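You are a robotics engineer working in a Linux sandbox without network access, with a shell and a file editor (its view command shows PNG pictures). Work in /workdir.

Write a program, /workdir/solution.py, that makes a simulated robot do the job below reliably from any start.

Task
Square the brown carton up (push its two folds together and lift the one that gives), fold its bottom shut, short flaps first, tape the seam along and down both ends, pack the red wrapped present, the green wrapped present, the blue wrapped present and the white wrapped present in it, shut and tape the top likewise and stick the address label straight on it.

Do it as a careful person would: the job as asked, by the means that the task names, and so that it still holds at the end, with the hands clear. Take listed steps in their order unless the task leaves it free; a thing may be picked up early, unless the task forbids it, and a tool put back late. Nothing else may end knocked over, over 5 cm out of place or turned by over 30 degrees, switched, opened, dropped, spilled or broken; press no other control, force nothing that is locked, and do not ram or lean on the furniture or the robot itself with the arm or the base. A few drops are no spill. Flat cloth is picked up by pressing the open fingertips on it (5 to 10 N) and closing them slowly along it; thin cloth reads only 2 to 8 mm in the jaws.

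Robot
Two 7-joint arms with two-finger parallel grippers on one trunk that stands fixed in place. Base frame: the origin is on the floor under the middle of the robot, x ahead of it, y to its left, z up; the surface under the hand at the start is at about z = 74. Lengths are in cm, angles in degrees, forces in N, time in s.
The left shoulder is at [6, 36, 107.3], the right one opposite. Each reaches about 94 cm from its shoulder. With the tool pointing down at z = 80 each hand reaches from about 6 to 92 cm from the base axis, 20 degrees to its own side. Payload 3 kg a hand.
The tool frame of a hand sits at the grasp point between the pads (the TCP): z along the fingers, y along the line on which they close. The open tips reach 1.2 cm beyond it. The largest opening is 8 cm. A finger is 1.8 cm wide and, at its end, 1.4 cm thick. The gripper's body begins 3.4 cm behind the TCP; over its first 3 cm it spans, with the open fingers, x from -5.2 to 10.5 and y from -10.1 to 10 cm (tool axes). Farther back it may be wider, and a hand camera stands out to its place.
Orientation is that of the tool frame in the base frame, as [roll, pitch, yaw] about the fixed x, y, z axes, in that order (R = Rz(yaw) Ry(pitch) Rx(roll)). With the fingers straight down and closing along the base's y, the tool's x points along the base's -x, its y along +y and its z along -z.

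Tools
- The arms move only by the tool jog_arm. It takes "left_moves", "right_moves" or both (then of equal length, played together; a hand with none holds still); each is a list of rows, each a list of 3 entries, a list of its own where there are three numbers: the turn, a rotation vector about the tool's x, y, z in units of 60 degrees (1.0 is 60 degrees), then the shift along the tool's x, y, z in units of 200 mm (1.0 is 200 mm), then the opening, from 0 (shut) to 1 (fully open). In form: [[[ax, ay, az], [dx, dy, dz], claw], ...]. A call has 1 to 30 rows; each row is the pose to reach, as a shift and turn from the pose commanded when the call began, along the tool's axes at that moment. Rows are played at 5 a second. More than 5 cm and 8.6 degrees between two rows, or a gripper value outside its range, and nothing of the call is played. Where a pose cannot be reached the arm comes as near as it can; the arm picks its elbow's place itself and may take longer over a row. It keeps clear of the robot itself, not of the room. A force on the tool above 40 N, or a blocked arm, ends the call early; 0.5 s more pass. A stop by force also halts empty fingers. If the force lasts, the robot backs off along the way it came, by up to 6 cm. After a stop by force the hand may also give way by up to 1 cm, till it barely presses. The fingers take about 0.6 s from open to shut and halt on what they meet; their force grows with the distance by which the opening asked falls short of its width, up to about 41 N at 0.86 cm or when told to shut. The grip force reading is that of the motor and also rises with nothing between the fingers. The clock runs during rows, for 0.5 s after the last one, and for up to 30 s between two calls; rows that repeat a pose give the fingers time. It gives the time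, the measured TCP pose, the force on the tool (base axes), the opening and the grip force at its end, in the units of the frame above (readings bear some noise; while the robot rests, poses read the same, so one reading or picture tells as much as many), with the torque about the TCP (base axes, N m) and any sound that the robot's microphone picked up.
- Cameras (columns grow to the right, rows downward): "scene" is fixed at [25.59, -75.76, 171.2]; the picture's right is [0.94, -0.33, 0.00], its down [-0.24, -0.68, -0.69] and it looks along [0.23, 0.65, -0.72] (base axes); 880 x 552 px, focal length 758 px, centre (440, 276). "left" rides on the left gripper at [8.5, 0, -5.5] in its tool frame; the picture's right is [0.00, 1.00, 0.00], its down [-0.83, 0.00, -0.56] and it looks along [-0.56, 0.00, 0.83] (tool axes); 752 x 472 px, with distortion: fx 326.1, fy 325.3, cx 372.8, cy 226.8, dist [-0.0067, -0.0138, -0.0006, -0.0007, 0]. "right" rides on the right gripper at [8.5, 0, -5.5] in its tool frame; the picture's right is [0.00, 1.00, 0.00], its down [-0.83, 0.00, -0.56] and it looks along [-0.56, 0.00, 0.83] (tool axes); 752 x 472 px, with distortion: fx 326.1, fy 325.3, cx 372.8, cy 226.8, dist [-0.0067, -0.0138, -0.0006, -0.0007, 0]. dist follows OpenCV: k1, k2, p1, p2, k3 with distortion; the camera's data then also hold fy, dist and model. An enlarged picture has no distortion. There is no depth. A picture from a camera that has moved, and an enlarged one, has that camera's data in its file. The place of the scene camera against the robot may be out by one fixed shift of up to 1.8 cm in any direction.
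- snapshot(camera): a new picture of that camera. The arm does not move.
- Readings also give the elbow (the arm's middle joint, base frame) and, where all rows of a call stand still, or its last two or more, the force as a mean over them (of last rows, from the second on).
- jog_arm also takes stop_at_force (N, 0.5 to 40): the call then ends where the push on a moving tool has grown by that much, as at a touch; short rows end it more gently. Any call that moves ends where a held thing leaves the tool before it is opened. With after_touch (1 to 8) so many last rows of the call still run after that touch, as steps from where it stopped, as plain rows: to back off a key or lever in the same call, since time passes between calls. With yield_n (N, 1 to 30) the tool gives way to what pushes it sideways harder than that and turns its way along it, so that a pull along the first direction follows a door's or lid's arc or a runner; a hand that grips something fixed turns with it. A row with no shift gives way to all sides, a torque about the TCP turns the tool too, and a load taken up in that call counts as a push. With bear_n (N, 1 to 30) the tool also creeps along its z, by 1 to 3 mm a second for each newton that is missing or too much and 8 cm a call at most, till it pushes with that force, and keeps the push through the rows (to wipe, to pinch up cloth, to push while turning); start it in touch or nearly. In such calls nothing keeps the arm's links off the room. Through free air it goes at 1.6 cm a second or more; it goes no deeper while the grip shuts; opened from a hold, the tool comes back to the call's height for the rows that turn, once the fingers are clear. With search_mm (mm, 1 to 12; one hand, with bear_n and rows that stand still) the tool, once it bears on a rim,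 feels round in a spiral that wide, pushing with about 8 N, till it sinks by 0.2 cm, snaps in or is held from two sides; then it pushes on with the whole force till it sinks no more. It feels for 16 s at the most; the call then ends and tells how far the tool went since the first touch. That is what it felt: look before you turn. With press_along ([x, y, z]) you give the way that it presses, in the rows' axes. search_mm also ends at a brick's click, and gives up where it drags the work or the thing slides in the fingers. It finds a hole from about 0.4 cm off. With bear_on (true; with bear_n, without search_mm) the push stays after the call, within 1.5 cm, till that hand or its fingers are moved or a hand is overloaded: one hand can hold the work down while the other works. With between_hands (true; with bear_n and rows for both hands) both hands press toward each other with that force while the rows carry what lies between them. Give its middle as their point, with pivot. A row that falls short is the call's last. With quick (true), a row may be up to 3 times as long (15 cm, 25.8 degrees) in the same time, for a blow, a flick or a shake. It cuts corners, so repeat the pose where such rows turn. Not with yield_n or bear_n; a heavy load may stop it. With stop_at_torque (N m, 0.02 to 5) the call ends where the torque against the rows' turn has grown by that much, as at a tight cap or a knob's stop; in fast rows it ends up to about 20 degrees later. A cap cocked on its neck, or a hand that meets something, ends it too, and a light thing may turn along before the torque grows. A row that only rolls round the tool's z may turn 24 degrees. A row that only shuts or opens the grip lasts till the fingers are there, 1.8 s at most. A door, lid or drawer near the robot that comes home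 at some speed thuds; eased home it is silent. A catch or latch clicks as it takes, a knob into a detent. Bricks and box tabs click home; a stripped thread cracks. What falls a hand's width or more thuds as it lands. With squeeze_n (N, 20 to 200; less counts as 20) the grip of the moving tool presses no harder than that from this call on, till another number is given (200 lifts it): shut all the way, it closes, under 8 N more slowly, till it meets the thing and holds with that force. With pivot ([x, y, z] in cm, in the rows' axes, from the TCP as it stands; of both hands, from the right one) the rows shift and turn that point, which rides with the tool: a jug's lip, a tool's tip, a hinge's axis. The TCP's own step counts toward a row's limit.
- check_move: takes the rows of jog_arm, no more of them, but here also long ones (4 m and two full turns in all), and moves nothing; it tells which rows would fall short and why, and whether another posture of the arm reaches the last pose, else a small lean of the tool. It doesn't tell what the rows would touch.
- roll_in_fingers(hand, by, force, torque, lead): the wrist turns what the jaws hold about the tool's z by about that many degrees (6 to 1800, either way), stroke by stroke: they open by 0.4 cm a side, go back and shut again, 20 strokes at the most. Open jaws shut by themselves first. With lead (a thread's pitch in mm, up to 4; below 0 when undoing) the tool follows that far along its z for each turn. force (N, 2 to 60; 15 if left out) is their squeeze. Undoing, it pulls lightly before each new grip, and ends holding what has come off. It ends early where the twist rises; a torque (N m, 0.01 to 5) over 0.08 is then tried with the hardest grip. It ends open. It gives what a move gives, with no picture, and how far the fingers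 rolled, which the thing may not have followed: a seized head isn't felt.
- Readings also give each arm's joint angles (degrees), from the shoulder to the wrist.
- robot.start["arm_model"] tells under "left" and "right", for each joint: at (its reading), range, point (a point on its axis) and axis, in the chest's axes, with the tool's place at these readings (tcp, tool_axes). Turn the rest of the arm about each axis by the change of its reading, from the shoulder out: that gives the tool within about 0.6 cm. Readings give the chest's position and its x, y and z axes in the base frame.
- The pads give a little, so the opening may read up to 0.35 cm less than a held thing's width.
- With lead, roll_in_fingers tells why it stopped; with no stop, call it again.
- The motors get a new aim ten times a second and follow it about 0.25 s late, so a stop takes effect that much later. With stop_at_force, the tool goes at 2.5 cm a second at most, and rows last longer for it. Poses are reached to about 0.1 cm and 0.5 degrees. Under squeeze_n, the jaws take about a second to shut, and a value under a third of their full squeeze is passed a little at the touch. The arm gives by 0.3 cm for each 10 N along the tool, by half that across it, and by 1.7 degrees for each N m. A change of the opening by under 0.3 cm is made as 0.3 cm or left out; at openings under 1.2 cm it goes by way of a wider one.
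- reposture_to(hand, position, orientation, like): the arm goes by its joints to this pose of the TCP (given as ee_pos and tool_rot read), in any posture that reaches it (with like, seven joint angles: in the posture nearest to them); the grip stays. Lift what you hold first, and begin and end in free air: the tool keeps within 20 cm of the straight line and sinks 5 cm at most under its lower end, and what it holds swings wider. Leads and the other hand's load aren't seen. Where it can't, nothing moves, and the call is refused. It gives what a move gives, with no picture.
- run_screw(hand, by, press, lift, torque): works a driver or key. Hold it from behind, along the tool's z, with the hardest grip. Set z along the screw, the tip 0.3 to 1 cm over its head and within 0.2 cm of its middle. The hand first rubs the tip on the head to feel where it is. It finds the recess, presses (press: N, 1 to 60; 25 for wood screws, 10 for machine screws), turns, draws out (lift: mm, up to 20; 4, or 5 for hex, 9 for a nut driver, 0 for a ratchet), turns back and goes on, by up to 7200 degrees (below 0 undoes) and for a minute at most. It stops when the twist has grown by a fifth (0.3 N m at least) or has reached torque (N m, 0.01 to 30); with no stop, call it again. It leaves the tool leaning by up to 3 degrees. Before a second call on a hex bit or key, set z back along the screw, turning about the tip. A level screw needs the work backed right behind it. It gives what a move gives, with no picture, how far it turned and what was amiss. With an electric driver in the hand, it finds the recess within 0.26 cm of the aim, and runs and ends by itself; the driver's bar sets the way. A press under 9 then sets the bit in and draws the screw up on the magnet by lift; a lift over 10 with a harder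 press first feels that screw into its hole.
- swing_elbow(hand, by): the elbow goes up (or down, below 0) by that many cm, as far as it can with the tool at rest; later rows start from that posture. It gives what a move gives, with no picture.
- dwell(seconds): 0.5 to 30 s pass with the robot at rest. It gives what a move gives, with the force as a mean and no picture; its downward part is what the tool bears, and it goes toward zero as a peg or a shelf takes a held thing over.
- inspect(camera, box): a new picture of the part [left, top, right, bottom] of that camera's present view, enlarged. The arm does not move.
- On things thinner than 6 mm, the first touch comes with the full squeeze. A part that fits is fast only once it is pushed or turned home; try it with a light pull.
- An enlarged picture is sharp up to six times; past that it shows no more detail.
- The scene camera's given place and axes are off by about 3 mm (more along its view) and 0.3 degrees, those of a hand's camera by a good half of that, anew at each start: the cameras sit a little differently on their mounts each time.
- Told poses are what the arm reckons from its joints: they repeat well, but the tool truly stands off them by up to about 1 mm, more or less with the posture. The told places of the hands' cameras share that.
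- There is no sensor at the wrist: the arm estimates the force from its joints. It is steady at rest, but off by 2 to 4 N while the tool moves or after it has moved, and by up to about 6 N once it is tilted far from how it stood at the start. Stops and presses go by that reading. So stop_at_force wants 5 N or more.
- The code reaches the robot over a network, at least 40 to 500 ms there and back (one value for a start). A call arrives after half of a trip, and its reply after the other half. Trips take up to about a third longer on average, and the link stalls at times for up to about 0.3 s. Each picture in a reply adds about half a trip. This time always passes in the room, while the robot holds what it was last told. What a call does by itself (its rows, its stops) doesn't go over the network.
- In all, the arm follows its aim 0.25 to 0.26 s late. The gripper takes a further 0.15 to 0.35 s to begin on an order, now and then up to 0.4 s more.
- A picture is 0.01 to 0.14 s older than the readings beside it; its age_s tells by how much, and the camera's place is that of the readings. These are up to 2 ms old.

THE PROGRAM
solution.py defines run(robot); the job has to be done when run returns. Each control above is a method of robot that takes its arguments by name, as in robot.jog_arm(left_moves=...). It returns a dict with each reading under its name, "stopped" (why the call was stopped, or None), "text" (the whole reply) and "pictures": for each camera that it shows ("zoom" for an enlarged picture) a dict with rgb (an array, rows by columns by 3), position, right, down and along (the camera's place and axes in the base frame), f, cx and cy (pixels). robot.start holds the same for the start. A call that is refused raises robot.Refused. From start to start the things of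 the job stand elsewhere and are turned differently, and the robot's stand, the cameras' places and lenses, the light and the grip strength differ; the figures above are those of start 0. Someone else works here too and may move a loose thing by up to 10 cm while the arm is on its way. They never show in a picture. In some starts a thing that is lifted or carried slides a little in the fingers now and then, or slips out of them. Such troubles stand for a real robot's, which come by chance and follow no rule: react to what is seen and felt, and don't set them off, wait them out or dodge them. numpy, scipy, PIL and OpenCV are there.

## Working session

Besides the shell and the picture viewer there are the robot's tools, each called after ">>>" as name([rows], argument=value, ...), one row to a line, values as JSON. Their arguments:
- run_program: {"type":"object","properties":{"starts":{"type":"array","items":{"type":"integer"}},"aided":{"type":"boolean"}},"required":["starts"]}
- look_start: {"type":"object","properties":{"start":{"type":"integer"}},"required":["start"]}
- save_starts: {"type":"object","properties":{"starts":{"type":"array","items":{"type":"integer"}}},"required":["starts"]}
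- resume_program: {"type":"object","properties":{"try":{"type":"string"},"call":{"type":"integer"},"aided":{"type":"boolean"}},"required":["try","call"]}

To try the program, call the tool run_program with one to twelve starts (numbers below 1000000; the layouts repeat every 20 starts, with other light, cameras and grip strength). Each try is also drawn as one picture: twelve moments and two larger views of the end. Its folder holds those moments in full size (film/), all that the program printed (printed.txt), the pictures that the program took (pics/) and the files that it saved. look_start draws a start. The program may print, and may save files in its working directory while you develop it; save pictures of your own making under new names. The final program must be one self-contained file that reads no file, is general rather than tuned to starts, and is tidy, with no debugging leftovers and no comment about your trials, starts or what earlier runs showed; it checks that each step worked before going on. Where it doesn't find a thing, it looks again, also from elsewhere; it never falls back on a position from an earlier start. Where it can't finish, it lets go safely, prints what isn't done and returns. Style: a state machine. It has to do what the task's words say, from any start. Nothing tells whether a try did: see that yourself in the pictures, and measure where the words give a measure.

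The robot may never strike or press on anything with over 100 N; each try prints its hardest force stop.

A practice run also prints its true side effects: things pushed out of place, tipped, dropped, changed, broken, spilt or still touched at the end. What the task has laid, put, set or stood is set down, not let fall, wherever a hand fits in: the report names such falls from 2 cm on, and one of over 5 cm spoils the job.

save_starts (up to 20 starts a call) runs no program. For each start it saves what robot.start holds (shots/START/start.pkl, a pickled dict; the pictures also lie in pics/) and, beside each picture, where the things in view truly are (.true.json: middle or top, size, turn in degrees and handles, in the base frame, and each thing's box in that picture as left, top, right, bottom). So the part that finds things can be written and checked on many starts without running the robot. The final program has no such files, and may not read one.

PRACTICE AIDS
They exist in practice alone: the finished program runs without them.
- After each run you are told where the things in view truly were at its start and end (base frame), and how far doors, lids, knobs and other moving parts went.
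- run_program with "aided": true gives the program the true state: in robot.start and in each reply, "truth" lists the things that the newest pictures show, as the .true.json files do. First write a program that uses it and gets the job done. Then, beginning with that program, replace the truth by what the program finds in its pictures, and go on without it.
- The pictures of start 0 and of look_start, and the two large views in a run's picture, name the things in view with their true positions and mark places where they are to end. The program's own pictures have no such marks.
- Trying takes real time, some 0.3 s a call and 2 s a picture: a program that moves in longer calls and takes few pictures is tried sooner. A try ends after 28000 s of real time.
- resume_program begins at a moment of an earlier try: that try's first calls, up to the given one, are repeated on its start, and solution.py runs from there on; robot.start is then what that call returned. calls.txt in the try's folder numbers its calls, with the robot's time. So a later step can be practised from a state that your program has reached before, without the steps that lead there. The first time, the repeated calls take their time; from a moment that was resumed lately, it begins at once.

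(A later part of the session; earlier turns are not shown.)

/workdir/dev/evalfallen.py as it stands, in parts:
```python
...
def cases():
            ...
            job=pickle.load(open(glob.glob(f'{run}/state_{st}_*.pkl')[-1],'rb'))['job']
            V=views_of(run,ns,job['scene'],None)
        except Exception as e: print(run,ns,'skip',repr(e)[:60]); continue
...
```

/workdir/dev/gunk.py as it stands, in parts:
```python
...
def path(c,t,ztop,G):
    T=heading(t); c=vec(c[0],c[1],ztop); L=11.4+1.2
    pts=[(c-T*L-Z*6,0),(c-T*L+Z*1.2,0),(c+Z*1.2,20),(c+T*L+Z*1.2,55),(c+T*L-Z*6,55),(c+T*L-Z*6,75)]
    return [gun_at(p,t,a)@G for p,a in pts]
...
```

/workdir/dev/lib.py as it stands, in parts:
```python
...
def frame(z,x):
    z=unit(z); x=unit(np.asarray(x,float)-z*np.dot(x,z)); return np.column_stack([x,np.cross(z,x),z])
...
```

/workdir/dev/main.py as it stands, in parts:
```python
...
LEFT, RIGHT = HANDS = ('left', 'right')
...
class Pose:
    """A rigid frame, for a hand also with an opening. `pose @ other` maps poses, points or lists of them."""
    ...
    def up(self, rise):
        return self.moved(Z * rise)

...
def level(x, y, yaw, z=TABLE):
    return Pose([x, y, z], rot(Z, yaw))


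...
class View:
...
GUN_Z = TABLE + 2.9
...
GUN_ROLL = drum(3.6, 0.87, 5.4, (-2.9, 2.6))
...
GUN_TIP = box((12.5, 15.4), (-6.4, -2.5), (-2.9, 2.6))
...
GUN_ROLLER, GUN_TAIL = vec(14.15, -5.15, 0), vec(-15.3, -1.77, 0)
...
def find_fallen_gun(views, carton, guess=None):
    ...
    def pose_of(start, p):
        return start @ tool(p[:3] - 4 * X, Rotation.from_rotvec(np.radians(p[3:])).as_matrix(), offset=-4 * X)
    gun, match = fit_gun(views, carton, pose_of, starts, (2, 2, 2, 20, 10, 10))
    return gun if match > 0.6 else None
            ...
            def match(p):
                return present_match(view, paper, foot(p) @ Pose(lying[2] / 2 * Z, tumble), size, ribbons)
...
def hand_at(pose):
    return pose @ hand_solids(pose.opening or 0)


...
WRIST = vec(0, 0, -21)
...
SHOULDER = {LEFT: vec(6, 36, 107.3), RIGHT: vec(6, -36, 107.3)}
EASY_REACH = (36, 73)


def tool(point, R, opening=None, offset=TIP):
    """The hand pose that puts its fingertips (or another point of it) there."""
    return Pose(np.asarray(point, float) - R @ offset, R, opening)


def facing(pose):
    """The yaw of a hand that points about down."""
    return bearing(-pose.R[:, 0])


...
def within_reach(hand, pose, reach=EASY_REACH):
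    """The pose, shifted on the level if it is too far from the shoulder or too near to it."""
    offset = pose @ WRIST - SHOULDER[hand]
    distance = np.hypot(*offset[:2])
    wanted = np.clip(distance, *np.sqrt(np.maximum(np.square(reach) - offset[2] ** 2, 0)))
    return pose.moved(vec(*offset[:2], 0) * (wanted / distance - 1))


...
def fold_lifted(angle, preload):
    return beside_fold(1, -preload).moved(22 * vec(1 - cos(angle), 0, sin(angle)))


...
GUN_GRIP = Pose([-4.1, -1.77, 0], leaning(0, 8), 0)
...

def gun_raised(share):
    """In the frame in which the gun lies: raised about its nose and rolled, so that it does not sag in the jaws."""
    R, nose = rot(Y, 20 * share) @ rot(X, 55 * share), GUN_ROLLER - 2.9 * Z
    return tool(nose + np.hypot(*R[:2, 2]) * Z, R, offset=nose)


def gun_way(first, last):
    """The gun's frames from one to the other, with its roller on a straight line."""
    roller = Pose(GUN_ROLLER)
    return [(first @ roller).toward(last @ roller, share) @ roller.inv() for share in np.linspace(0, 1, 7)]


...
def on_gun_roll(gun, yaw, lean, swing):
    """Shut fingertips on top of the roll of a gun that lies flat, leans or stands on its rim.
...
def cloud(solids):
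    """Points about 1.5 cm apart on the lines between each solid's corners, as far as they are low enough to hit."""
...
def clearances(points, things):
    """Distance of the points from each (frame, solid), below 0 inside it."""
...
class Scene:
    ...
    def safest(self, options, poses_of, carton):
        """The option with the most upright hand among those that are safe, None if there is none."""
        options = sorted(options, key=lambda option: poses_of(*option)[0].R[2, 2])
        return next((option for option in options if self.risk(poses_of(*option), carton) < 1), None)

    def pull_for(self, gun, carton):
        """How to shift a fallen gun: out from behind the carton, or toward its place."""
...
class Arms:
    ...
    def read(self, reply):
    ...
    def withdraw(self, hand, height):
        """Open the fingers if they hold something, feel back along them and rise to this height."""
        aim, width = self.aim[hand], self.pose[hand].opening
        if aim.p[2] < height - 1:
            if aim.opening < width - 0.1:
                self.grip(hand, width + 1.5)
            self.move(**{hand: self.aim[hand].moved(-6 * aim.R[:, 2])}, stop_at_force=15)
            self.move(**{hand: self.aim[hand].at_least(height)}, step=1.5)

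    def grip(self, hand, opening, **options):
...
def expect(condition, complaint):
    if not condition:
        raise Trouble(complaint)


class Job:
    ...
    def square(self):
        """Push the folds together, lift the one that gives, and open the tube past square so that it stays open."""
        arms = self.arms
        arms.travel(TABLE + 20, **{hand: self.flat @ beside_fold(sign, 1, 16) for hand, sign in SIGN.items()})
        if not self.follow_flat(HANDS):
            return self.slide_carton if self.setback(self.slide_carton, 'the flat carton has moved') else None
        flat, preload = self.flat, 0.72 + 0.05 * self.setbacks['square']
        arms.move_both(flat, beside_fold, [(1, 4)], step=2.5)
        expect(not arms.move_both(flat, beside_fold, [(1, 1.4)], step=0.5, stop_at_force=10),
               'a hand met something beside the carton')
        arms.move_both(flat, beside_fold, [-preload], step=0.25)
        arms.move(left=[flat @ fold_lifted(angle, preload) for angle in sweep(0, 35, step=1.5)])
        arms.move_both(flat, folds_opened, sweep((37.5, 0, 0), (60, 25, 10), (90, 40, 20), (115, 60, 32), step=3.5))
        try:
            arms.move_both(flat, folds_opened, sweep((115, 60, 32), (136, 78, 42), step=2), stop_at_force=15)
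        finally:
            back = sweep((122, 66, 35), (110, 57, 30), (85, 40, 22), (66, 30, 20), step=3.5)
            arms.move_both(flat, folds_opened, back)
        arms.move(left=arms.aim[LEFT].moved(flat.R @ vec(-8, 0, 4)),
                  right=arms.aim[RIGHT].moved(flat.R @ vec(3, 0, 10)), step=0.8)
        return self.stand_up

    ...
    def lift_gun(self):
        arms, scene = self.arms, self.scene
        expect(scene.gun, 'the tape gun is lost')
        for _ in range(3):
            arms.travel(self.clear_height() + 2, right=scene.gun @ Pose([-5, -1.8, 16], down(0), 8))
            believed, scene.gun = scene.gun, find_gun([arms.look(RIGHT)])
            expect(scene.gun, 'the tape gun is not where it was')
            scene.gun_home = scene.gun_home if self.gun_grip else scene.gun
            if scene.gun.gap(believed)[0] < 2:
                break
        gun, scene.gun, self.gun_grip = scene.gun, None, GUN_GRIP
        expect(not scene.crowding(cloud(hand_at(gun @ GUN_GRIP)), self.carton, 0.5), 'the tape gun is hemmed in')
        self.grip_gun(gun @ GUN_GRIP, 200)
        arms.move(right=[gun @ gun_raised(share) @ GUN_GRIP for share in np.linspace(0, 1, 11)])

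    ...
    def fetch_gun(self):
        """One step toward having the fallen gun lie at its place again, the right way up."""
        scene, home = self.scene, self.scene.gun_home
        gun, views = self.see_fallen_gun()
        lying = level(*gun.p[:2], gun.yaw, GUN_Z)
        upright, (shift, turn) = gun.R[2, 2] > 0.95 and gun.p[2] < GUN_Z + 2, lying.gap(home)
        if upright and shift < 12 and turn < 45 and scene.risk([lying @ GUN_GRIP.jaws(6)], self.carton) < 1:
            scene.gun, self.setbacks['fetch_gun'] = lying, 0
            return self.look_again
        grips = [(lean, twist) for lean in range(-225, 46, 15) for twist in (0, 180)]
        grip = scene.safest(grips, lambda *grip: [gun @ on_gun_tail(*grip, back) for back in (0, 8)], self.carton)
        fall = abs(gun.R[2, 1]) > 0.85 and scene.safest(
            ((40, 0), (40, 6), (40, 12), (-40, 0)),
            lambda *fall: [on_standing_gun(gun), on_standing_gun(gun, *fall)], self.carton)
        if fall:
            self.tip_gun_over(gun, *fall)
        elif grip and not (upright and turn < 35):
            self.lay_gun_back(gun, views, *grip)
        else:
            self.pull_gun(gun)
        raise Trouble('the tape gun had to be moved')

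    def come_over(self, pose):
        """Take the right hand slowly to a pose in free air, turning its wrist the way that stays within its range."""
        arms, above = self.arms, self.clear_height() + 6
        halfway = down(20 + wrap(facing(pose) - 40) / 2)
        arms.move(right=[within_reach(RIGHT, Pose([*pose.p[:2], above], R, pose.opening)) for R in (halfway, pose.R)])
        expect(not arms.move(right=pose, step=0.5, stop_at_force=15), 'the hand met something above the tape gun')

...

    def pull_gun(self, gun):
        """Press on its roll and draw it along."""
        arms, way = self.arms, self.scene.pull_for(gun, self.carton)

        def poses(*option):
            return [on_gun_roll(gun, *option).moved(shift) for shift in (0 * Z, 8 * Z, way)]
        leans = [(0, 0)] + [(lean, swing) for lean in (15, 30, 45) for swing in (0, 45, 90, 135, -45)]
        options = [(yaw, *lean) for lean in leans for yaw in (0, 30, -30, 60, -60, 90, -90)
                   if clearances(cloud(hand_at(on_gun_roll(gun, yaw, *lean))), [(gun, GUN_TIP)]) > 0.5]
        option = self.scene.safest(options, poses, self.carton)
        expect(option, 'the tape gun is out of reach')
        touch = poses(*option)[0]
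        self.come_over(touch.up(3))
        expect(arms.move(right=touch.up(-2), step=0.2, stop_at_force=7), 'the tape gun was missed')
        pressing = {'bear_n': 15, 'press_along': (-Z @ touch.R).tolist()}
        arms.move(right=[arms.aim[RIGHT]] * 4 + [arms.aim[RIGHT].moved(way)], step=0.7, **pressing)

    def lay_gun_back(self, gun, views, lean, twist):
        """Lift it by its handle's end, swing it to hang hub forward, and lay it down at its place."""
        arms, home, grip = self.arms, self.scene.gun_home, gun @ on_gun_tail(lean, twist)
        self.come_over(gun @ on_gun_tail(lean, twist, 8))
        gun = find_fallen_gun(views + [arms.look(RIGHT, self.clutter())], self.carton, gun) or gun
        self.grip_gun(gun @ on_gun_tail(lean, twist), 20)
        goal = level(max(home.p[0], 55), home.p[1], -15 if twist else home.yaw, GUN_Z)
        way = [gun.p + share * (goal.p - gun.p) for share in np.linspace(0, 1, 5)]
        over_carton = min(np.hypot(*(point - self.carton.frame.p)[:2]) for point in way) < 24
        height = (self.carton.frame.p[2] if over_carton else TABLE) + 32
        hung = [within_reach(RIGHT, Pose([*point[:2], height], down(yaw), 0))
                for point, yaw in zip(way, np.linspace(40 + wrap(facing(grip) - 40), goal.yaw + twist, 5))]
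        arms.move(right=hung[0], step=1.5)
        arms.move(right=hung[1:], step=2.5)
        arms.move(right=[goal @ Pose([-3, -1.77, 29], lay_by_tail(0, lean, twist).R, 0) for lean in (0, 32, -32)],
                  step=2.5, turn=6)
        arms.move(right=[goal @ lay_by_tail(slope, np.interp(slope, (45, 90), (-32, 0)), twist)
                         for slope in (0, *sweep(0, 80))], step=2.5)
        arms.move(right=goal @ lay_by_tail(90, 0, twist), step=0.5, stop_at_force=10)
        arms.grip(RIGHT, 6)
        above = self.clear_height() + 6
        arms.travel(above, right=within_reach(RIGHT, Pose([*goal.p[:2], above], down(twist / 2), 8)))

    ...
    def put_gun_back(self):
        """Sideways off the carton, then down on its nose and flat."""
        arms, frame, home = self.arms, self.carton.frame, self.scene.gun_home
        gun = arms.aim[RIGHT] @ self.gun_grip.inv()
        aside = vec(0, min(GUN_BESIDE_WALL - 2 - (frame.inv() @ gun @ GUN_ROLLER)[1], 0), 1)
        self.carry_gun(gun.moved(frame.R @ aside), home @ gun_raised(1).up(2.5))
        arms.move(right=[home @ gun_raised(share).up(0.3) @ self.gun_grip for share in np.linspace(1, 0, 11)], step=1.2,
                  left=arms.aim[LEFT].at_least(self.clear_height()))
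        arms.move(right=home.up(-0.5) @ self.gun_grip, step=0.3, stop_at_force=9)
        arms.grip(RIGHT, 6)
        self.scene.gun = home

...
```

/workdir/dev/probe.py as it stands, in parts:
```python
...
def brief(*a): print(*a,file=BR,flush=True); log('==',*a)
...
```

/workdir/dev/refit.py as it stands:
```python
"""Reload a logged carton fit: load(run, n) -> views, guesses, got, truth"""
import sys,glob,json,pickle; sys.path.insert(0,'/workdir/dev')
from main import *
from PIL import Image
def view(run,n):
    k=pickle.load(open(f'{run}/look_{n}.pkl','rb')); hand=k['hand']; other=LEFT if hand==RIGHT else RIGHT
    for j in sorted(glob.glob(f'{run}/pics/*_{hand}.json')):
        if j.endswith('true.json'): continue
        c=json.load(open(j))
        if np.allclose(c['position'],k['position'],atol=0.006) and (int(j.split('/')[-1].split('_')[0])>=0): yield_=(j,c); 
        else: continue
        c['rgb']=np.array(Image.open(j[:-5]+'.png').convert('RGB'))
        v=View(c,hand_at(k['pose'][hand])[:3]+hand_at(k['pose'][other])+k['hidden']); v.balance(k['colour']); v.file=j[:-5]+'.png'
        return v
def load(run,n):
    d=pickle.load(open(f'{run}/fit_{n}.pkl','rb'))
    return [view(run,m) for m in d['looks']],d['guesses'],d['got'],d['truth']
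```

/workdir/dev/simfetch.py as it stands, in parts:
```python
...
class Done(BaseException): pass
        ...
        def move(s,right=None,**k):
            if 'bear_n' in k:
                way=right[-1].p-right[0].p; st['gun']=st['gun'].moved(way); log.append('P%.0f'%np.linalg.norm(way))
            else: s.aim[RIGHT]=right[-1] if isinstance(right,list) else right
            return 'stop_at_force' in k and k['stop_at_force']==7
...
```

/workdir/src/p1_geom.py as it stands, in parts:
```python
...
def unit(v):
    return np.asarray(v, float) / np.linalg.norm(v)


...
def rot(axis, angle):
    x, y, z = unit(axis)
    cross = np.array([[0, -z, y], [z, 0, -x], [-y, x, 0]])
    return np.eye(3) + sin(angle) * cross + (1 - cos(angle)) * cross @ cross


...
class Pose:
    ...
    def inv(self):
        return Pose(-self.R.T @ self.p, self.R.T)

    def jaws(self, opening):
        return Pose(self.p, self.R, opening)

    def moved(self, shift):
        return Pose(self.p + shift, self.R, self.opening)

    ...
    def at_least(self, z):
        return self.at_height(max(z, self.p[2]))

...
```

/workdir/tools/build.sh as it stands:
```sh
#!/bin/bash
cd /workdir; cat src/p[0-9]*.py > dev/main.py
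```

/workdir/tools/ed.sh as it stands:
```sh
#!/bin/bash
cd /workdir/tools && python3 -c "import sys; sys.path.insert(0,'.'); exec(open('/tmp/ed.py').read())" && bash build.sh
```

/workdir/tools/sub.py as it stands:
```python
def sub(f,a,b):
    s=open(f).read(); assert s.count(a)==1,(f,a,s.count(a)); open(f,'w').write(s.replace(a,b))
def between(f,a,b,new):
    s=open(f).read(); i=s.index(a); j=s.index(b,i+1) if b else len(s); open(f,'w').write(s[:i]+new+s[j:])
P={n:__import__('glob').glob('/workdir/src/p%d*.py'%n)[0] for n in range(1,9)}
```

```bash
cd /workdir; cat > /tmp/ed.py <<'E'
from sub import *
sub(P[8],"flat, preload = self.flat, 0.72 + 0.05","flat, preload = self.flat, 0.95 + 0.05")
sub(P[8],"fold_lifted(angle, preload) for angle","fold_lifted(angle, preload - angle / 80) for angle")
E
tools/ed.sh; grep -n "preload" dev/main.py; grep -v "swing\|^ #.*carton \[" runs/089_start350/brief.txt | sed -n '/DROP/,$p' | cut -c1-200 | head -40; grep -n "out of reach" runs/089_start350/log.txt | grep -v "swi\|==" | cut -c1-260 | head
```

```text
785:def fold_lifted(angle, preload):
786:    return beside_fold(1, -preload).moved(22 * vec(1 - cos(angle), 0, sin(angle)))
1438:        flat, preload = self.flat, 0.95 + 0.05 * self.setbacks['square']
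1442:        arms.move_both(flat, beside_fold, [-preload], step=0.25)
1443:        arms.move(left=[flat @ fold_lifted(angle, preload - angle / 80) for angle in sweep(0, 35, step=1.5)])
DROP gun at K [0.5,-30.7,18.0] o 2.2
TROUBLE #117 tape stopped in row 8 (right hand): the held thing left the tool
>look_again #123 t233 
>fetch_gun #123 t233 
#132 ['see_fallen_gun:1627', 'fetch_gun:1638'] left hand out of reach, approached as far as the arm can:row 1
#134 ['see_fallen_gun:1627', 'fetch_gun:1638'] left hand out of reach, approached as far as the arm can:row 1
#136 ['see_fallen_gun:1627', 'fetch_gun:1638'] left hand out of reach, approached as far as the arm can:row 1
#138 ['see_fallen_gun:1627', 'fetch_gun:1638'] left hand out of reach, approached as far as the arm can:row 1
#140 ['see_fallen_gun:1627', 'fetch_gun:1638'] left hand out of reach, approached as far as the arm can:row 1
#142 ['see_fallen_gun:1627', 'fetch_gun:1638'] left hand out of reach, approached as far as the arm can:row 1
#145 ['see_fallen_gun:1627', 'fetch_gun:1638'] left hand out of reach, approached as far as the arm can:row 1
#147 ['see_fallen_gun:1627', 'fetch_gun:1638'] left hand out of reach, approached as far as the arm can:row 1
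#149 ['see_fallen_gun:1627', 'fetch_gun:1638'] left hand out of reach, approached as far as the arm can:row 1
#151 ['see_fallen_gun:1627', 'fetch_gun:1638'] left hand out of reach, approached as far as the arm can:row 1
#153 ['see_fallen_gun:1627', 'fetch_gun:1638'] left hand out of reach, approached as far as the arm can:row 1
#155 ['see_fallen_gun:1627', 'fetch_gun:1638'] left hand out of reach, approached as far as the arm can:row 1
 #157 fallen [66.4,-38.8,76.5] x[0.88,0.48,0.0] z[-0.03,0.05,1.0] true ([66.3, -38.9, 76.9], 29.0, 0) [131, 144, 157] 3s
>look_again #157 t266 
#158 ['views_across:1341', 'measure:1349'] left hand out of reach, approached as far as the arm can:row 1
#160 ['views_across:1341', 'measure:1349'] left hand out of reach, approached as far as the arm can:row 1
>hold_flaps_shut #169 t282 
>take_gun #177 t296 
#184 ['lift_gun:1599', 'take_gun:1602'] right hand out of reach, approached as far as the arm can:row 11 (row 11: the arm is stretched; short by 0.5 cm and 4.0 degrees)
TROUBLE #184 take_gun right hand out of reach, approached as far as the arm can
#189 ['let_go:2133'] right hand out of reach, approached as far as the arm can:row 1 (row 1: the arm is stretched; short by 2.9 cm and 0.0 degrees)
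>look_again #189 t319 
>fetch_gun #189 t319 
#190 ['overview:1335', 'see_fallen_gun:1619'] right hand out of reach, approached as far as the arm can:row 5 (row 5: the arm is stretched; short by 2.1 cm and 0.0 degrees)
TROUBLE #190 fetch_gun right hand out of reach, approached as far as the arm can
#191 ['let_go:2133'] right hand out of reach, approached as far as the arm can:row 1 (row 1: the arm is stretched; short by 3.0 cm and 0.0 degrees)
>look_again #191 t322 
>fetch_gun #191 t322 
#192 ['overview:1335', 'see_fallen_gun:1619'] right hand out of reach, approached as far as the arm can:row 1 (row 1: the arm is stretched; short by 0.9 cm and 0.0 degrees)
TROUBLE #192 fetch_gun right hand out of reach, approached as far as the arm can
#193 ['let_go:2133'] right hand out of reach, approached as far as the arm can:row 1 (row 1: the arm is stretched; short by 2.9 cm and 0.0 degrees)
>look_again #193 t324 
>fetch_gun #193 t324 
#194 ['overview:1335', 'see_fallen_gun:1619'] right hand out of reach, approached as far as the arm can:row 1 (row 1: the arm is stretched; short by 1.2 cm and 0.0 degrees)
TROUBLE #194 fetch_gun right hand out of reach, approached as far as the arm can
#195 ['let_go:2133'] right hand out of reach, approached as far as the arm can:row 1 (row 1: the arm is stretched; short by 3.0 cm and 0.0 degrees)
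246:#184 t310  lift_gun:1599 take_gun:1602 | r[67.1,-44.3,84.9] F[0,1,-2] o2.2 g41 q[-19,79,10,27,15,126,-32] right hand out of reach, approached as far as the arm can:row 11 (row 11: the arm is stretched; short by 0.5 cm and 4.0 degrees)
253:#189 t319  let_go:2133 | r[67.1,-44.3,84.9] F[1,2,0] o3.7 g0 q[-19,78,10,28,15,126,-32] right hand out of reach, approached as far as the arm can:row 1 (row 1: the arm is stretched; short by 2.9 cm and 0.0 degrees)
257:#190 t321  overview:1335 see_fallen_gun:1619 | l[45.7,0.1,103.2] F[0,-1,-1] o4.85 g0 q[33,-2,12,129,-18,48,75] | r[67.0,-44.2,98.2] F[1,1,1] o3.7 g0 q[-20,71,14,24,17,137,-25] right hand out of reach, approached as far as the arm can:row 5 (row 5: the arm 
260:#191 t322  let_go:2133 | r[66.9,-44.3,98.2] F[1,1,2] o3.7 g0 q[-20,71,14,23,17,137,-25] right hand out of reach, approached as far as the arm can:row 1 (row 1: the arm is stretched; short by 3.0 cm and 0.0 degrees)
264:#192 t323  overview:1335 see_fallen_gun:1619 | l[45.8,0.1,103.2] F[0,-1,-1] o4.85 g0 q[33,-2,12,129,-18,48,75] | r[66.8,-44.3,99.9] F[0,1,2] o3.7 g0 q[-25,68,27,30,7,134,-22] right hand out of reach, approached as far as the arm can:row 1 (row 1: the arm i
267:#193 t324  let_go:2133 | r[66.8,-44.3,100.0] F[1,1,1] o3.7 g0 q[-24,70,28,26,7,137,-21] right hand out of reach, approached as far as the arm can:row 1 (row 1: the arm is stretched; short by 2.9 cm and 0.0 degrees)
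271:#194 t325  overview:1335 see_fallen_gun:1619 | l[45.8,0.1,103.3] F[0,-2,0] o4.85 g0 q[33,-2,12,129,-18,48,75] | r[66.6,-44.3,102.1] F[0,1,1] o3.7 g0 q[-26,68,33,28,4,136,-20] right hand out of reach, approached as far as the arm can:row 1 (row 1: the arm i
274:#195 t326  let_go:2133 | r[66.6,-44.2,102.2] F[1,2,1] o3.7 g0 q[-26,67,33,29,4,136,-20] right hand out of reach, approached as far as the arm can:row 1 (row 1: the arm is stretched; short by 3.0 cm and 0.0 degrees)
```

```bash
cd /workdir; cat > /tmp/t6.py <<'E'
import sys,glob,pickle,re,os,time; sys.path.insert(0,'/workdir/dev')
from refit import *
R=[]
for run in sorted(glob.glob('runs/08[059]_start*')+glob.glob('runs/074_start*')):
    b=open(run+'/brief.txt').read(); m=re.search(r'>take_gun #(\d+)',b)
    if not m: continue
    d=pickle.load(open(glob.glob(f'{run}/state_{m[1]}_*.pkl')[-1],'rb')); g=d['job']['scene'].gun
    R.append((round(np.linalg.norm(g@gun_raised(1).up(2.5)@GUN_GRIP@WRIST-SHOULDER[RIGHT]),1),run[5:],g.p[:2].round().tolist(),round(g.yaw)))
print(sorted(R)[-8:],sorted(R)[:3])
g=level(66.3,-38.9,29,GUN_Z)
print([round(np.linalg.norm(g@gun_raised(s)@GUN_GRIP@WRIST-SHOULDER[RIGHT]),1) for s in np.linspace(0,1,11)])
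run='runs/089_start343'
j=pickle.load(open(glob.glob(f'{run}/state_326_*.pkl')[-1],'rb'))['job']; print(j['carton'].frame.p,j['carton'].frame.yaw,j['scene'].leaflet.p,j['scene'].gun_home.p)
cv2.imwrite('view/a.png',cv2.resize(np.hstack([cv2.imread(view(run,n).file) for n in (333,336,339)]),None,fx=0.7,fy=0.7))
E
python3 /tmp/t6.py
```

```text
[(np.float64(72.1), '074_start246', [57.0, -46.0], 24), (np.float64(72.1), '080_start266', [57.0, -46.0], 25), (np.float64(72.2), '085_start326', [58.0, -46.0], 24), (np.float64(72.8), '085_start327', [64.0, -43.0], 9), (np.float64(72.8), '089_start350', [63.0, -43.0], 10), (np.float64(73.1), '089_start347', [64.0, -43.0], 10), (np.float64(73.9), '085_start324', [61.0, -48.0], 16), (np.float64(74.0), '089_start344', [61.0, -48.0], 16)] [(np.float64(53.2), '074_start197', [42.0, -40.0], 12), (np.float64(53.5), '080_start277', [43.0, -40.0], 11), (np.float64(53.8), '080_start297', [43.0, -40.0], 12)]
[np.float64(61.1), np.float64(62.9), np.float64(64.9), np.float64(66.9), np.float64(68.9), np.float64(70.9), np.float64(72.8), np.float64(74.7), np.float64(76.4), np.float64(78.0), np.float64(79.4)]
[58.89556108 -0.21636167 83.95      ] 0.4339794209930355 [90.33333333 -8.33333333 74.        ] [ 69.91088059 -31.90603295  76.9       ]
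```

View /workdir/view/a.png

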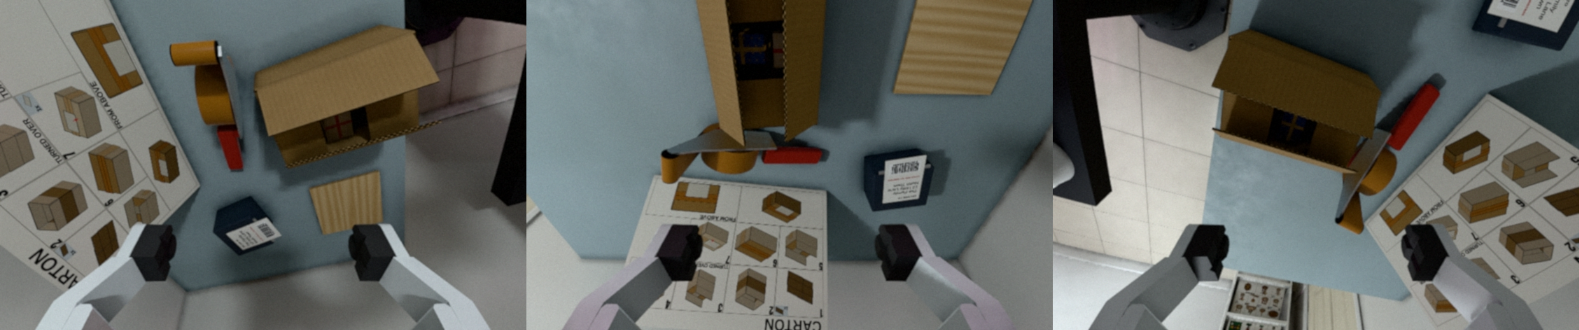

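```bash
cd /workdir; cat > /tmp/ed.py <<'E'
from sub import *
sub(P[5],"EASY_REACH = (36, 73)\n","EASY_REACH, FULL_REACH = (36, 73), (0, 76)\n")
between(P[5],"def gun_raised(share):","def gun_way(",'''def gun_raised(place, share):
    """The gun's frame, raised from this place about its nose and rolled so that it does not sag in the jaws."""
    R, nose = rot(Y, 20 * share) @ rot(X, 55 * share), GUN_ROLLER - 2.9 * Z
    raised = place @ tool(nose + np.hypot(*R[:2, 2]) * Z, R, offset=nose)
    return within_reach(RIGHT, raised @ GUN_GRIP, FULL_REACH) @ GUN_GRIP.inv()


''')
sub(P[8],"[gun @ gun_raised(share) @ GUN_GRIP for share","[gun_raised(gun, share) @ GUN_GRIP for share")
sub(P[8],"home @ gun_raised(1).up(2.5))","gun_raised(home, 1).up(2.5))")
sub(P[8],"[home @ gun_raised(share).up(0.3) @ self.gun_grip for share","[gun_raised(home, share).up(0.3) @ self.gun_grip for share")
sub(P[7],'''            self.move(**{hand: self.aim[hand].moved(-6 * aim.R[:, 2])}, stop_at_force=15)
            self.move(**{hand: self.aim[hand].at_least(height)}, step=1.5)
''','''            back = within_reach(hand, self.aim[hand].moved(-6 * aim.R[:, 2]), FULL_REACH)
            self.move(**{hand: back}, stop_at_force=15)
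            self.move(**{hand: within_reach(hand, self.aim[hand].at_least(height), FULL_REACH)}, step=1.5)
''')
between(P[8],"    def pull_gun(self, gun):","    def lay_gun_back(",'''    def pull_gun(self, gun):
        """Press on its roll and draw it along; on its edge it would only rock, so then the roll is pushed."""
        arms, way, on_edge = self.arms, self.scene.pull_for(gun, self.carton), abs(gun.R[2, 2]) < 0.4
        behind = on_edge * (-8.5 * unit(way) - 3.3 * Z)
        way, parts = way + on_edge * 3 * unit(way), [(gun, GUN_TIP)] + on_edge * [(gun, GUN_ROLL)]

        def poses(*option):
            return [on_gun_roll(gun, *option).moved(behind + shift) for shift in (0 * Z, 8 * Z, way)]
        leans = [(0, 0)] + [(lean, swing) for lean in (15, 30, 45) for swing in (0, 45, 90, 135, -45)]
        options = [(yaw, *lean) for lean in leans for yaw in (0, 30, -30, 60, -60, 90, -90)
                   if clearances(cloud(hand_at(poses(yaw, *lean)[0])), parts).min() > 0.5]
        option = self.scene.safest(options, poses, self.carton)
        expect(option, 'the tape gun is out of reach')
        touch = poses(*option)[0]
        self.come_over(touch.up(3))
        if on_edge:
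            arms.move(right=touch, step=0.3, stop_at_force=7)
            arms.move(right=arms.aim[RIGHT].moved(way), step=0.5, stop_at_force=15)
        else:
            expect(arms.move(right=touch.up(-2), step=0.2, stop_at_force=7), 'the tape gun was missed')
            pressing = {'bear_n': 15, 'press_along': (-Z @ touch.R).tolist()}
            arms.move(right=[arms.aim[RIGHT]] * 4 + [arms.aim[RIGHT].moved(way)], step=0.7, **pressing)

''')
E
tools/ed.sh; sed -n '/^class Pose/,/^def level/p' src/p1_geom.py; cat dev/simfetch.py; grep -n "gun_raised" dev/*.py | grep -v "main" | head
```

```text
class Pose:
    """A rigid frame, for a hand also with an opening. `pose @ other` maps poses, points or lists of them."""

    def __init__(self, p, R=np.eye(3), opening=None):
        self.p, self.R, self.opening = np.array(p, float), R, opening

    def __matmul__(self, other):
        if isinstance(other, list):
            return [self @ item for item in other]
        if isinstance(other, Pose):
            return Pose(self.p + self.R @ other.p, self.R @ other.R, other.opening)
        return np.asarray(other, float) @ self.R.T + self.p

    @property
    def yaw(self):
        return bearing(self.R[:, 0])

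    def inv(self):
        return Pose(-self.R.T @ self.p, self.R.T)

    def jaws(self, opening):
        return Pose(self.p, self.R, opening)

    def moved(self, shift):
        return Pose(self.p + shift, self.R, self.opening)

    def up(self, rise):
        return self.moved(Z * rise)

    def at_height(self, z):
        return self.up(z - self.p[2])

    def at_least(self, z):
        return self.at_height(max(z, self.p[2]))

    def toward(self, other, share):
        turn = Rotation.from_rotvec(np.radians(share * rotvec(self.R.T @ other.R)))
        opening = self.opening
        if opening is not None and other.opening is not None:
            opening += share * (other.opening - opening)
        return Pose(self.p + share * (other.p - self.p), self.R @ turn.as_matrix(), opening)

    def gap(self, other):
        return np.linalg.norm(self.p - other.p), np.linalg.norm(rotvec(self.R.T @ other.R))


def level(x, y, yaw, z=TABLE):
"""Kinematic play-through of the gun recovery from random flat poses."""
import sys,glob,pickle,time; sys.path.insert(0,'/workdir/dev')
from main import *
import main as M
class Done(BaseException): pass
def states():
    out={}
    for f in sorted(glob.glob('/workdir/runs/0[78]*/state_*.pkl')):
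        run=f.split('/')[-2]; lay=int(run.split('start')[1])%20
        if ('>tape #%s '%f.split('_')[-2]) not in open(f.rsplit('/',1)[0]+'/brief.txt').read(): continue
        d=pickle.load(open(f,'rb'))
        if d['state']=='tape' and d['job']['carton']: out[lay,d['job']['carton'].frame.p[2]>88]=d['job']
    return out
def play(jd,gun):
    job=Job.__new__(Job); job.__dict__.update(jd); job.scene=copy(job.scene); job.scene.gun=None; log=[]; st={'gun':gun}
    job.see_fallen_gun=lambda: (st['gun'],[])
    def lay(gun,views,lean,twist):
        home=job.scene.gun_home; log.append('L'); st['gun']=level(max(home.p[0],55),home.p[1],-15 if twist else home.yaw,GUN_Z)
    job.lay_gun_back=lay
    class A:
        aim={RIGHT:Pose()} if False else {}
        def move(s,right=None,**k):
            if 'bear_n' in k:
                way=right[-1].p-right[0].p; st['gun']=st['gun'].moved(way); log.append('P%.0f'%np.linalg.norm(way))
            else: s.aim[RIGHT]=right[-1] if isinstance(right,list) else right
            return 'stop_at_force' in k and k['stop_at_force']==7
    job.arms=A()
    for i in range(9):
        try: job.fetch_gun(); return True,log
        except Trouble as e:
            if 'moved' not in str(e): return False,log+[str(e)]
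        if log[-1]=='P0': return False,log
    return False,log
if __name__=='__main__':
    S=states(); print(len(S)); rng=np.random.default_rng(int(sys.argv[1])); t0=time.time(); n=bad=0; steps=[]
    while time.time()-t0<float(sys.argv[2]):
        key=list(S)[rng.integers(len(S))]; jd=S[key]; sc=jd['scene']; c=jd['carton']
        p=c.frame@vec(rng.uniform(-20,20),rng.uniform(-38,-10),0); flip=rng.random()<0.5
        gun=level(*p[:2],rng.normal(-10,70),GUN_Z)@Pose([0,0,0],rot(X,180*flip))
        pts=cloud(gun_solids(gun)); others=copy(sc); others.gun=None
        if others.crowding(pts,c,0.1)>0 or (gun@vec(3,0,0))[0]<sc.edge+2: continue
        ok,log=play(jd,gun); n+=1; bad+=not ok; steps.append(len(log))
        if not ok: print(key,'gun',np.round(gun.p[:2]),round(gun.yaw),'flip' if flip else 'up','home',np.round(sc.gun_home.p[:2]),round(sc.gun_home.yaw),'carton',np.round(c.frame.p[:2]),'leaf',np.round(sc.leaflet.p[:2]),log,flush=True)
    print(n,bad,np.bincount(steps))
```

```bash
cd /workdir; cat > /tmp/ed.py <<'E'
from sub import *
between(P[8],"    def pull_gun(self, gun):","    def lay_gun_back(",'''    def come_to_roll(self, gun, offset, way, *parts):
        """Come over a pose at the roll, clear of these parts of the gun, from which the hand can go that way."""
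        def poses(*option):
            return [on_gun_roll(gun, *option).moved(offset + shift) for shift in (0 * Z, 8 * Z, way)]
        leans = [(0, 0)] + [(lean, swing) for lean in (15, 30, 45) for swing in (0, 45, 90, 135, -45)]
        options = [(yaw, *lean) for lean in leans for yaw in (0, 30, -30, 60, -60, 90, -90)
                   if clearances(cloud(hand_at(poses(yaw, *lean)[0])), [(gun, part) for part in parts]).min() > 0.5]
        option = self.scene.safest(options, poses, self.carton)
        expect(option, 'the tape gun is out of reach')
        touch = poses(*option)[0]
        self.come_over(touch.up(3))
        return touch

    def pull_gun(self, gun, way):
        """Press on its roll and draw it along."""
        arms, touch = self.arms, self.come_to_roll(gun, 0 * Z, way, GUN_TIP)
        expect(arms.move(right=touch.up(-2), step=0.2, stop_at_force=7), 'the tape gun was missed')
        pressing = {'bear_n': 15, 'press_along': (-Z @ touch.R).tolist()}
        arms.move(right=[arms.aim[RIGHT]] * 4 + [arms.aim[RIGHT].moved(way)], step=0.7, **pressing)

    def push_gun(self, gun, way):
        """On its edge it would only rock under the fingers, so they push its roll from behind."""
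        arms, stroke = self.arms, way + 3 * unit(way)
        touch = self.come_to_roll(gun, -8.5 * unit(way) - 3.3 * Z, stroke, GUN_TIP, GUN_ROLL)
        arms.move(right=touch, step=0.3, stop_at_force=7)
        arms.move(right=arms.aim[RIGHT].moved(stroke), step=0.5, stop_at_force=15)

''')
sub(P[8],'''            self.pull_gun(gun)
''','''            shift_gun = self.push_gun if abs(gun.R[2, 2]) < 0.4 else self.pull_gun
            shift_gun(gun, scene.pull_for(gun, self.carton))
''')
E
tools/ed.sh; cat > /tmp/t7.py <<'E'
import sys; sys.path.insert(0,'/workdir/dev')
from evalfallen import *
for run,st,ns,c,yaw,tilt,old in cases():
    if not 60<tilt<120 or c[2]>90: continue
    jd=pickle.load(open(glob.glob(f'{run}/state_{st}_*.pkl')[-1],'rb'))['job']
    if not hasattr(jd['scene'],'gun_home') or jd['scene'].gun_home is None: continue
    m=re.match(r'(\[.*?\]) x(\[.*?\]) z(\[.*?\])',old)
    if not m: continue
    p,x,z=[vec(*eval(g)) for g in m.groups()]; x=unit(x); z=unit(z-x*(x@z)); gun=Pose(p,np.column_stack([x,np.cross(z,x),z]))
    job=Job.__new__(Job); job.__dict__.update(jd); log=[]
    job.see_fallen_gun=lambda: (gun,[])
    job.lay_gun_back=lambda *a: log.append('lay'); job.tip_gun_over=lambda *a: log.append('tip')
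    job.come_over=lambda p: log.append('at'+str(p.p.round(1))+str(p.R[:,2].round(2))+' f%.0f'%facing(p))
    class A:
        aim={}
        def move(s,right=None,**k): s.aim[RIGHT]=right[-1] if isinstance(right,list) else right; log.append(str(s.aim[RIGHT].p.round(1))); return True
    job.arms=A()
    try: job.fetch_gun()
    except Trouble as e: log.append(str(e)[9:] if 'moved' not in str(e) else '')
    print(run[14:],ns[-1],p,'x',x.round(1),*log)
E
python3 /tmp/t7.py
```

```text
082_start311 21 [ 62.  -19.8  79. ] x [-0.8 -0.4  0.4] gun is out of reach
085_start335 155 [ 66.2 -19.1  78.6] x [-0.8 -0.5  0.3] gun is out of reach
087_start341 365 [ 54.4 -34.1  78.3] x [ 1.  -0.   0.1] tip 
087_start341 395 [ 54.6 -27.7  78.1] x [0.9 0.3 0.1] tip 
087_start341 426 [ 52.6 -21.2  78.6] x [0.8 0.6 0.1] gun is out of reach
087_start341 456 [ 56.7 -26.6  78.1] x [1.  0.3 0.1] tip 
087_start341 487 [ 55.  -20.1  78.6] x [0.8 0.6 0.2] gun is out of reach
087_start341 517 [ 59.  -25.7  78.2] x [0.9 0.3 0.1] tip 
087_start341 544 [ 57.9 -18.9  77.7] x [0.8 0.6 0.1] gun is out of reach
087_start341 570 [ 62.1 -24.4  78. ] x [0.9 0.4 0.1] tip 
087_start341 596 [ 59.8 -18.3  78.4] x [0.7 0.7 0.1] at[58.3 -8.4 86.1][ 0.  0. -1.] f30 [58.3 -8.4 83.1] [ 62.7 -16.7  83.1] 
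089_start342 359 [52.5 -5.5 84.9] x [-0.3  0.8  0.6] gun is out of reach
089_start342 434 [ 50.1 -20.2  78.7] x [-0.9 -0.1  0.4] tip 
089_start343 339 [77.5 -4.8 79.2] x [-0.3 -0.9  0.4] at[76.1  0.1 86. ][ 0.24  0.09 -0.97] f30 [76.1  0.1 83. ] [ 76.3 -27.2  83. ] 
089_start343 359 [79.9 -4.4 77.8] x [-0.3 -0.9  0.3] gun is out of reach
089_start343 379 [ 77.9 -12.6  82.2] x [-0.1 -0.6 -0.8] at[77.5 -6.  85.1][ 0.12  0.23 -0.97] f60 [77.5 -6.  82.1] [ 77.6 -20.   82.1] 
089_start343 399 [79.9 -0.  76.6] x [ 0.1 -1.   0.2] gun is out of reach
089_start343 433 [78.2  4.6 79.3] x [ 0.1 -0.9  0.4] gun is out of reach
089_start343 453 [78.7 -4.  82.3] x [ 0.  -0.6 -0.8] gun is out of reach
089_start343 473 [78.   7.4 79.3] x [ 0.1 -1.   0.3] at[77.8 11.9 85.6][ 0.44  0.24 -0.87] f-87 [77.8 11.9 82.6] [ 78.2 -28.1  82.6] 
089_start343 493 [78.8 -1.  81.8] x [-0.  -0.7 -0.8] gun is out of reach
089_start344 399 [ 47.4 -37.9  79. ] x [-0.9 -0.2  0.4] tip 
089_start346 175 [ 37.2 -31.8  77.9] x [0.9 0.1 0.5] at[ 38.2 -23.1  85.2][ 0.21 -0.16 -0.97] f1 [ 38.2 -23.1  82.2] [ 40.6 -31.7  82.2] 
089_start351 185 [ 46.9 -35.2  78.5] x [0.7 0.6 0.3] tip 
089_start351 490 [ 47.5 -23.3  82.5] x [-0.1 -0.6 -0.8] lay 
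```

```bash
cd /workdir; cat > /tmp/ed.py <<'E'
from sub import *
sub(P[8],'''            shift_gun = self.push_gun if abs(gun.R[2, 2]) < 0.4 else self.pull_gun
            shift_gun(gun, scene.pull_for(gun, self.carton))
''','''            way = scene.pull_for(gun, self.carton)
            rocks = abs(gun.R[2, 2]) < 0.4 and abs(gun.R[:, 2] @ unit(way)) < 0.5
            shift_gun = self.push_gun if rocks and self.setbacks['fetch_gun'] % 3 < 2 else self.pull_gun
            shift_gun(gun, way)
''')
sub(P[8],'"""On its edge it would only rock under the fingers, so they push its roll from behind."""','"""Drawn lengthwise on its edge it would only rock, so the fingers push its roll from behind."""')
sub(P[3],'''        return start @ tool(p[:3] - 4 * X, Rotation.from_rotvec(np.radians(p[3:])).as_matrix(), offset=-4 * X)
''','''        pose = start @ tool(p[:3] - 4 * X, Rotation.from_rotvec(np.radians(p[3:])).as_matrix(), offset=-4 * X)
        return pose.up(max(TABLE - (pose @ GUN_ROLL)[:, 2].min(), 0))
''')
E
tools/ed.sh; sed -i "s/V=views_of(run,ns,job\['scene'\],None)/V=views_of(run,ns,job['scene'],0)/" dev/evalfallen.py; (python3 dev/evalfallen.py 0 2 > /tmp/f0 2>&1 & python3 dev/evalfallen.py 1 2 > /tmp/f1 2>&1; wait); cat /tmp/f0 /tmp/f1 | sort > /tmp/fnew2; wc -l /tmp/fnew2; awk '{d=substr($7,2)+0; if ($7=="NONE" || $3=="skip" || d>1.0) print}' /tmp/fnew2; awk '{s+=substr($7,2)+0; t+=$10} END {print s/NR, t/NR}' /tmp/fnew2; awk '{s+=substr($8,2)+0} END {print s/NR}' /tmp/fnew; grep 343 /tmp/fnew2
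```

```text
104 /tmp/fnew2
062_start128 260 [59.8, -26.8, 102.5] 89 NONE 0s
065_start161 427 [28.8, -23.5, 97.2] 93 NONE 0s
089_start343 473 [78.2, 7.2, 78.9] 90 d1.4 y-5 t-8 4s
0.271154 3.79808
0.464423
089_start343 339 [77.8, -4.6, 78.9] 90 d0.7 y-0 t-20 4s
089_start343 359 [79.2, -4.0, 78.9] 90 d0.5 y-0 t-12 4s
089_start343 379 [77.8, -12.6, 82.7] 90 d0.2 y1 t-0 4s
089_start343 399 [78.5, 0.3, 78.9] 90 d0.6 y-1 t-17 4s
089_start343 433 [78.2, 4.6, 78.9] 90 d0.4 y-1 t-14 4s
089_start343 453 [78.5, -4.0, 82.7] 90 d0.3 y-2 t-3 4s
089_start343 473 [78.2, 7.2, 78.9] 90 d1.4 y-5 t-8 4s
089_start343 493 [78.5, -0.9, 82.7] 90 d0.8 y5 t-14 4s
```

```bash
cd /workdir; sed -i 's/rocks = abs(gun.R\[2, 2\]) < 0.4 and/rocks = abs(gun.R[2, 2]) < 0.5 and/' src/p8_job.py; tools/build.sh; cat > solution.py <<'E'
import sys; sys.path.insert(0,'/workdir/dev')
import probe
def run(robot):
    probe.SOURCE='089_start343'
    probe.run(robot, stop=lambda name,job: name=='tape')
E
sed -n 324,328p runs/089_start343/calls.txt | cut -c1-120; ls runs/089_start343/state_326*; python3 /tmp/t7.py | grep "343\|346\|311"
```

```text
324 639.1 s jog_arm
325 642.6 s jog_arm
326 643.8 s jog_arm
327 646.8 s jog_arm
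328 648.8 s jog_arm
runs/089_start343/state_326_643.8.pkl
082_start311 21 [ 62.  -19.8  79. ] x [-0.8 -0.4  0.4] at[ 59.1 -21.8  89.2][-0.22  0.13 -0.97] f-61 [ 59.1 -21.8  84.2] [ 61.4 -27.6  84.2] 
089_start343 339 [77.5 -4.8 79.2] x [-0.3 -0.9  0.4] at[76.1  0.1 86. ][ 0.24  0.09 -0.97] f30 [76.1  0.1 83. ] [ 76.3 -27.2  83. ] 
089_start343 359 [79.9 -4.4 77.8] x [-0.3 -0.9  0.3] gun is out of reach
089_start343 379 [ 77.9 -12.6  82.2] x [-0.1 -0.6 -0.8] at[ 77.7 -14.2  88.5][ 0.  0. -1.] f-0 [ 77.7 -14.2  83.5] [ 77.8 -25.2  83.5] 
089_start343 399 [79.9 -0.  76.6] x [ 0.1 -1.   0.2] gun is out of reach
089_start343 433 [78.2  4.6 79.3] x [ 0.1 -0.9  0.4] at[78.4  0.8 89.6][ 0.23  0.12 -0.97] f61 [78.4  0.8 84.6] [ 78.6 -33.2  84.6] 
089_start343 453 [78.7 -4.  82.3] x [ 0.  -0.6 -0.8] gun is out of reach
089_start343 473 [78.   7.4 79.3] x [ 0.1 -1.   0.3] at[77.8 11.9 85.6][ 0.44  0.24 -0.87] f-87 [77.8 11.9 82.6] [ 78.2 -28.1  82.6] 
089_start343 493 [78.8 -1.  81.8] x [-0.  -0.7 -0.8] at[78.5 -2.9 88.1][ 0.24  0.11 -0.97] f-1 [78.5 -2.9 83.1] [ 78.7 -25.6  83.1] 
089_start346 175 [ 37.2 -31.8  77.9] x [0.9 0.1 0.5] at[ 40.8 -32.3  88.2][-0.09  0.7  -0.71] f-21 [ 40.8 -32.3  83.2] [ 42.4 -38.   83.2] 
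```

>>> resume_program(try="089_start343", call=326, aided=true)

```text
start 343: the program ran to its end; ended at 1013 s after 176 calls; force stops 0; side effects: none; picture: runs/093_start343/film.png
truly, at the start (base frame, cm): brown carton middle [68.6, 6.0, 74.2], turned -87.0 degrees; wrapped present middle [55.0, 27.5, 76.5], turned 93.0 degrees; brown carton inside top [64.2, 5.8, 81.8], turned -87.0 degrees; wrapped present middle [55.1, 37.5, 76.7], turned 86.0 degrees; wrapped present middle [63.4, 27.4, 76.2], turned 88.0 degrees; wrapped present middle [63.5, 37.4, 76.4], turned 95.0 degrees; address label middle [83.7, 26.4, 81.5], turned -79.0 degrees; present board middle [59.2, 32.5, 74.4], turned 90.0 degrees; brown carton back bottom flap middle [60.4, -9.3, 75.1], turned to 0.0 degrees (shut 90.0, open 0.0); brown carton right bottom flap middle [61.0, -12.8, 74.4], turned to -0.0 degrees (shut 90.0, open 0.0); brown carton front bottom flap middle [59.7, 5.6, 74.2], turned to 0.0 degrees (shut 90.0, open 0.0); brown carton left bottom flap middle [60.0, 9.2, 74.8], turned to 0.0 degrees (shut 90.0, open 0.0); brown carton back wall middle [69.3, -8.9, 75.1], turned to 178.0 degrees (shut 90.0, open 0.0); brown carton right wall middle [69.5, -12.5, 74.4], turned to 2.0 degrees (shut 90.0, open 0.0); brown carton left wall middle [68.5, 9.6, 74.8], turned to 2.0 degrees (shut 90.0, open 0.0)
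truly, at the end (base frame, cm): brown carton middle [69.9, -16.6, 79.2], turned -37.0 degrees; wrapped present middle [63.2, -25.6, 76.1], turned 53.0 degrees; brown carton inside top [65.3, -22.7, 74.8], turned -37.0 degrees; wrapped present middle [67.8, -20.2, 76.2], turned 54.0 degrees; wrapped present middle [63.0, -25.9, 79.2], turned 53.0 degrees; wrapped present middle [67.9, -20.0, 79.7], turned 53.0 degrees; address label middle [83.7, 26.4, 81.5], turned -79.0 degrees; brown carton back top flap middle [62.7, -27.3, 87.3], turned to 39.8 degrees (shut 90.0, open 0.0); brown carton front top flap middle [68.5, -18.5, 87.3], turned to 39.5 degrees (shut 90.0, open 0.0); brown carton right top flap middle [71.4, -27.5, 83.7], turned to 92.9 degrees (shut 90.0, open 0.0); brown carton left top flap middle [59.8, -18.4, 84.0], turned to 88.5 degrees (shut 90.0, open 0.0); brown carton back wall middle [61.2, -29.2, 79.3], turned to 92.6 degrees (shut 90.0, open 0.0); brown carton right wall middle [74.5, -29.7, 79.2], turned to 87.4 degrees (shut 90.0, open 0.0); brown carton right bottom flap middle [71.3, -27.5, 74.6], turned to 89.7 degrees (shut 90.0, open 0.0); red tape gun middle [69.7, -39.8, 76.9], turned 175.0 degrees; brown carton back bottom flap middle [63.5, -26.2, 74.2], turned to 89.9 degrees (shut 90.0, open 0.0)
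truly, parts that move: brown carton back bottom flap turns from 90 (shut) to 0 (open) degrees: 0 at the start, -16 to 90.3 on the way, 89.9 at the end; brown carton right bottom flap turns from 90 (shut) to 0 (open) degrees: -0 at the start, -0 to 118.9 on the way, 89.7 at the end; brown carton front bottom flap turns from 90 (shut) to 0 (open) degrees: 0 at the start, -3.5 to 90.3 on the way, 90 at the end; brown carton left bottom flap turns from 90 (shut) to 0 (open) degrees: 0 at the start, 0 to 120.6 on the way, 89.7 at the end; brown carton back wall turns from 90 (shut) to 0 (open) degrees: 178 at the start, 45 to 178 on the way, 92.6 at the end; brown carton right wall turns from 90 (shut) to 0 (open) degrees: 2 at the start, 2 to 135 on the way, 87.4 at the end; brown carton left wall turns from 90 (shut) to 0 (open) degrees: 2 at the start, 2 to 135 on the way, 87.4 at the end; brown carton right top flap turns from 90 (shut) to 0 (open) degrees: -0 at the start, -0 to 162.1 on the way, 92.9 at the end
fetch_gun: the tape gun had to be moved
fetch_gun: the tape gun had to be moved
fetch_gun: the hand met the tape gun too early
fetch_gun: the hand met the tape gun too early
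fetch_gun: the tape gun had to be moved
fetch_gun: the tape gun had to be moved
fetch_gun: the tape gun was missed
fetch_gun: the tape gun was missed
fetch_gun: the tape gun was missed
Not done: tape the top, put the tape gun back, stick the label on
```

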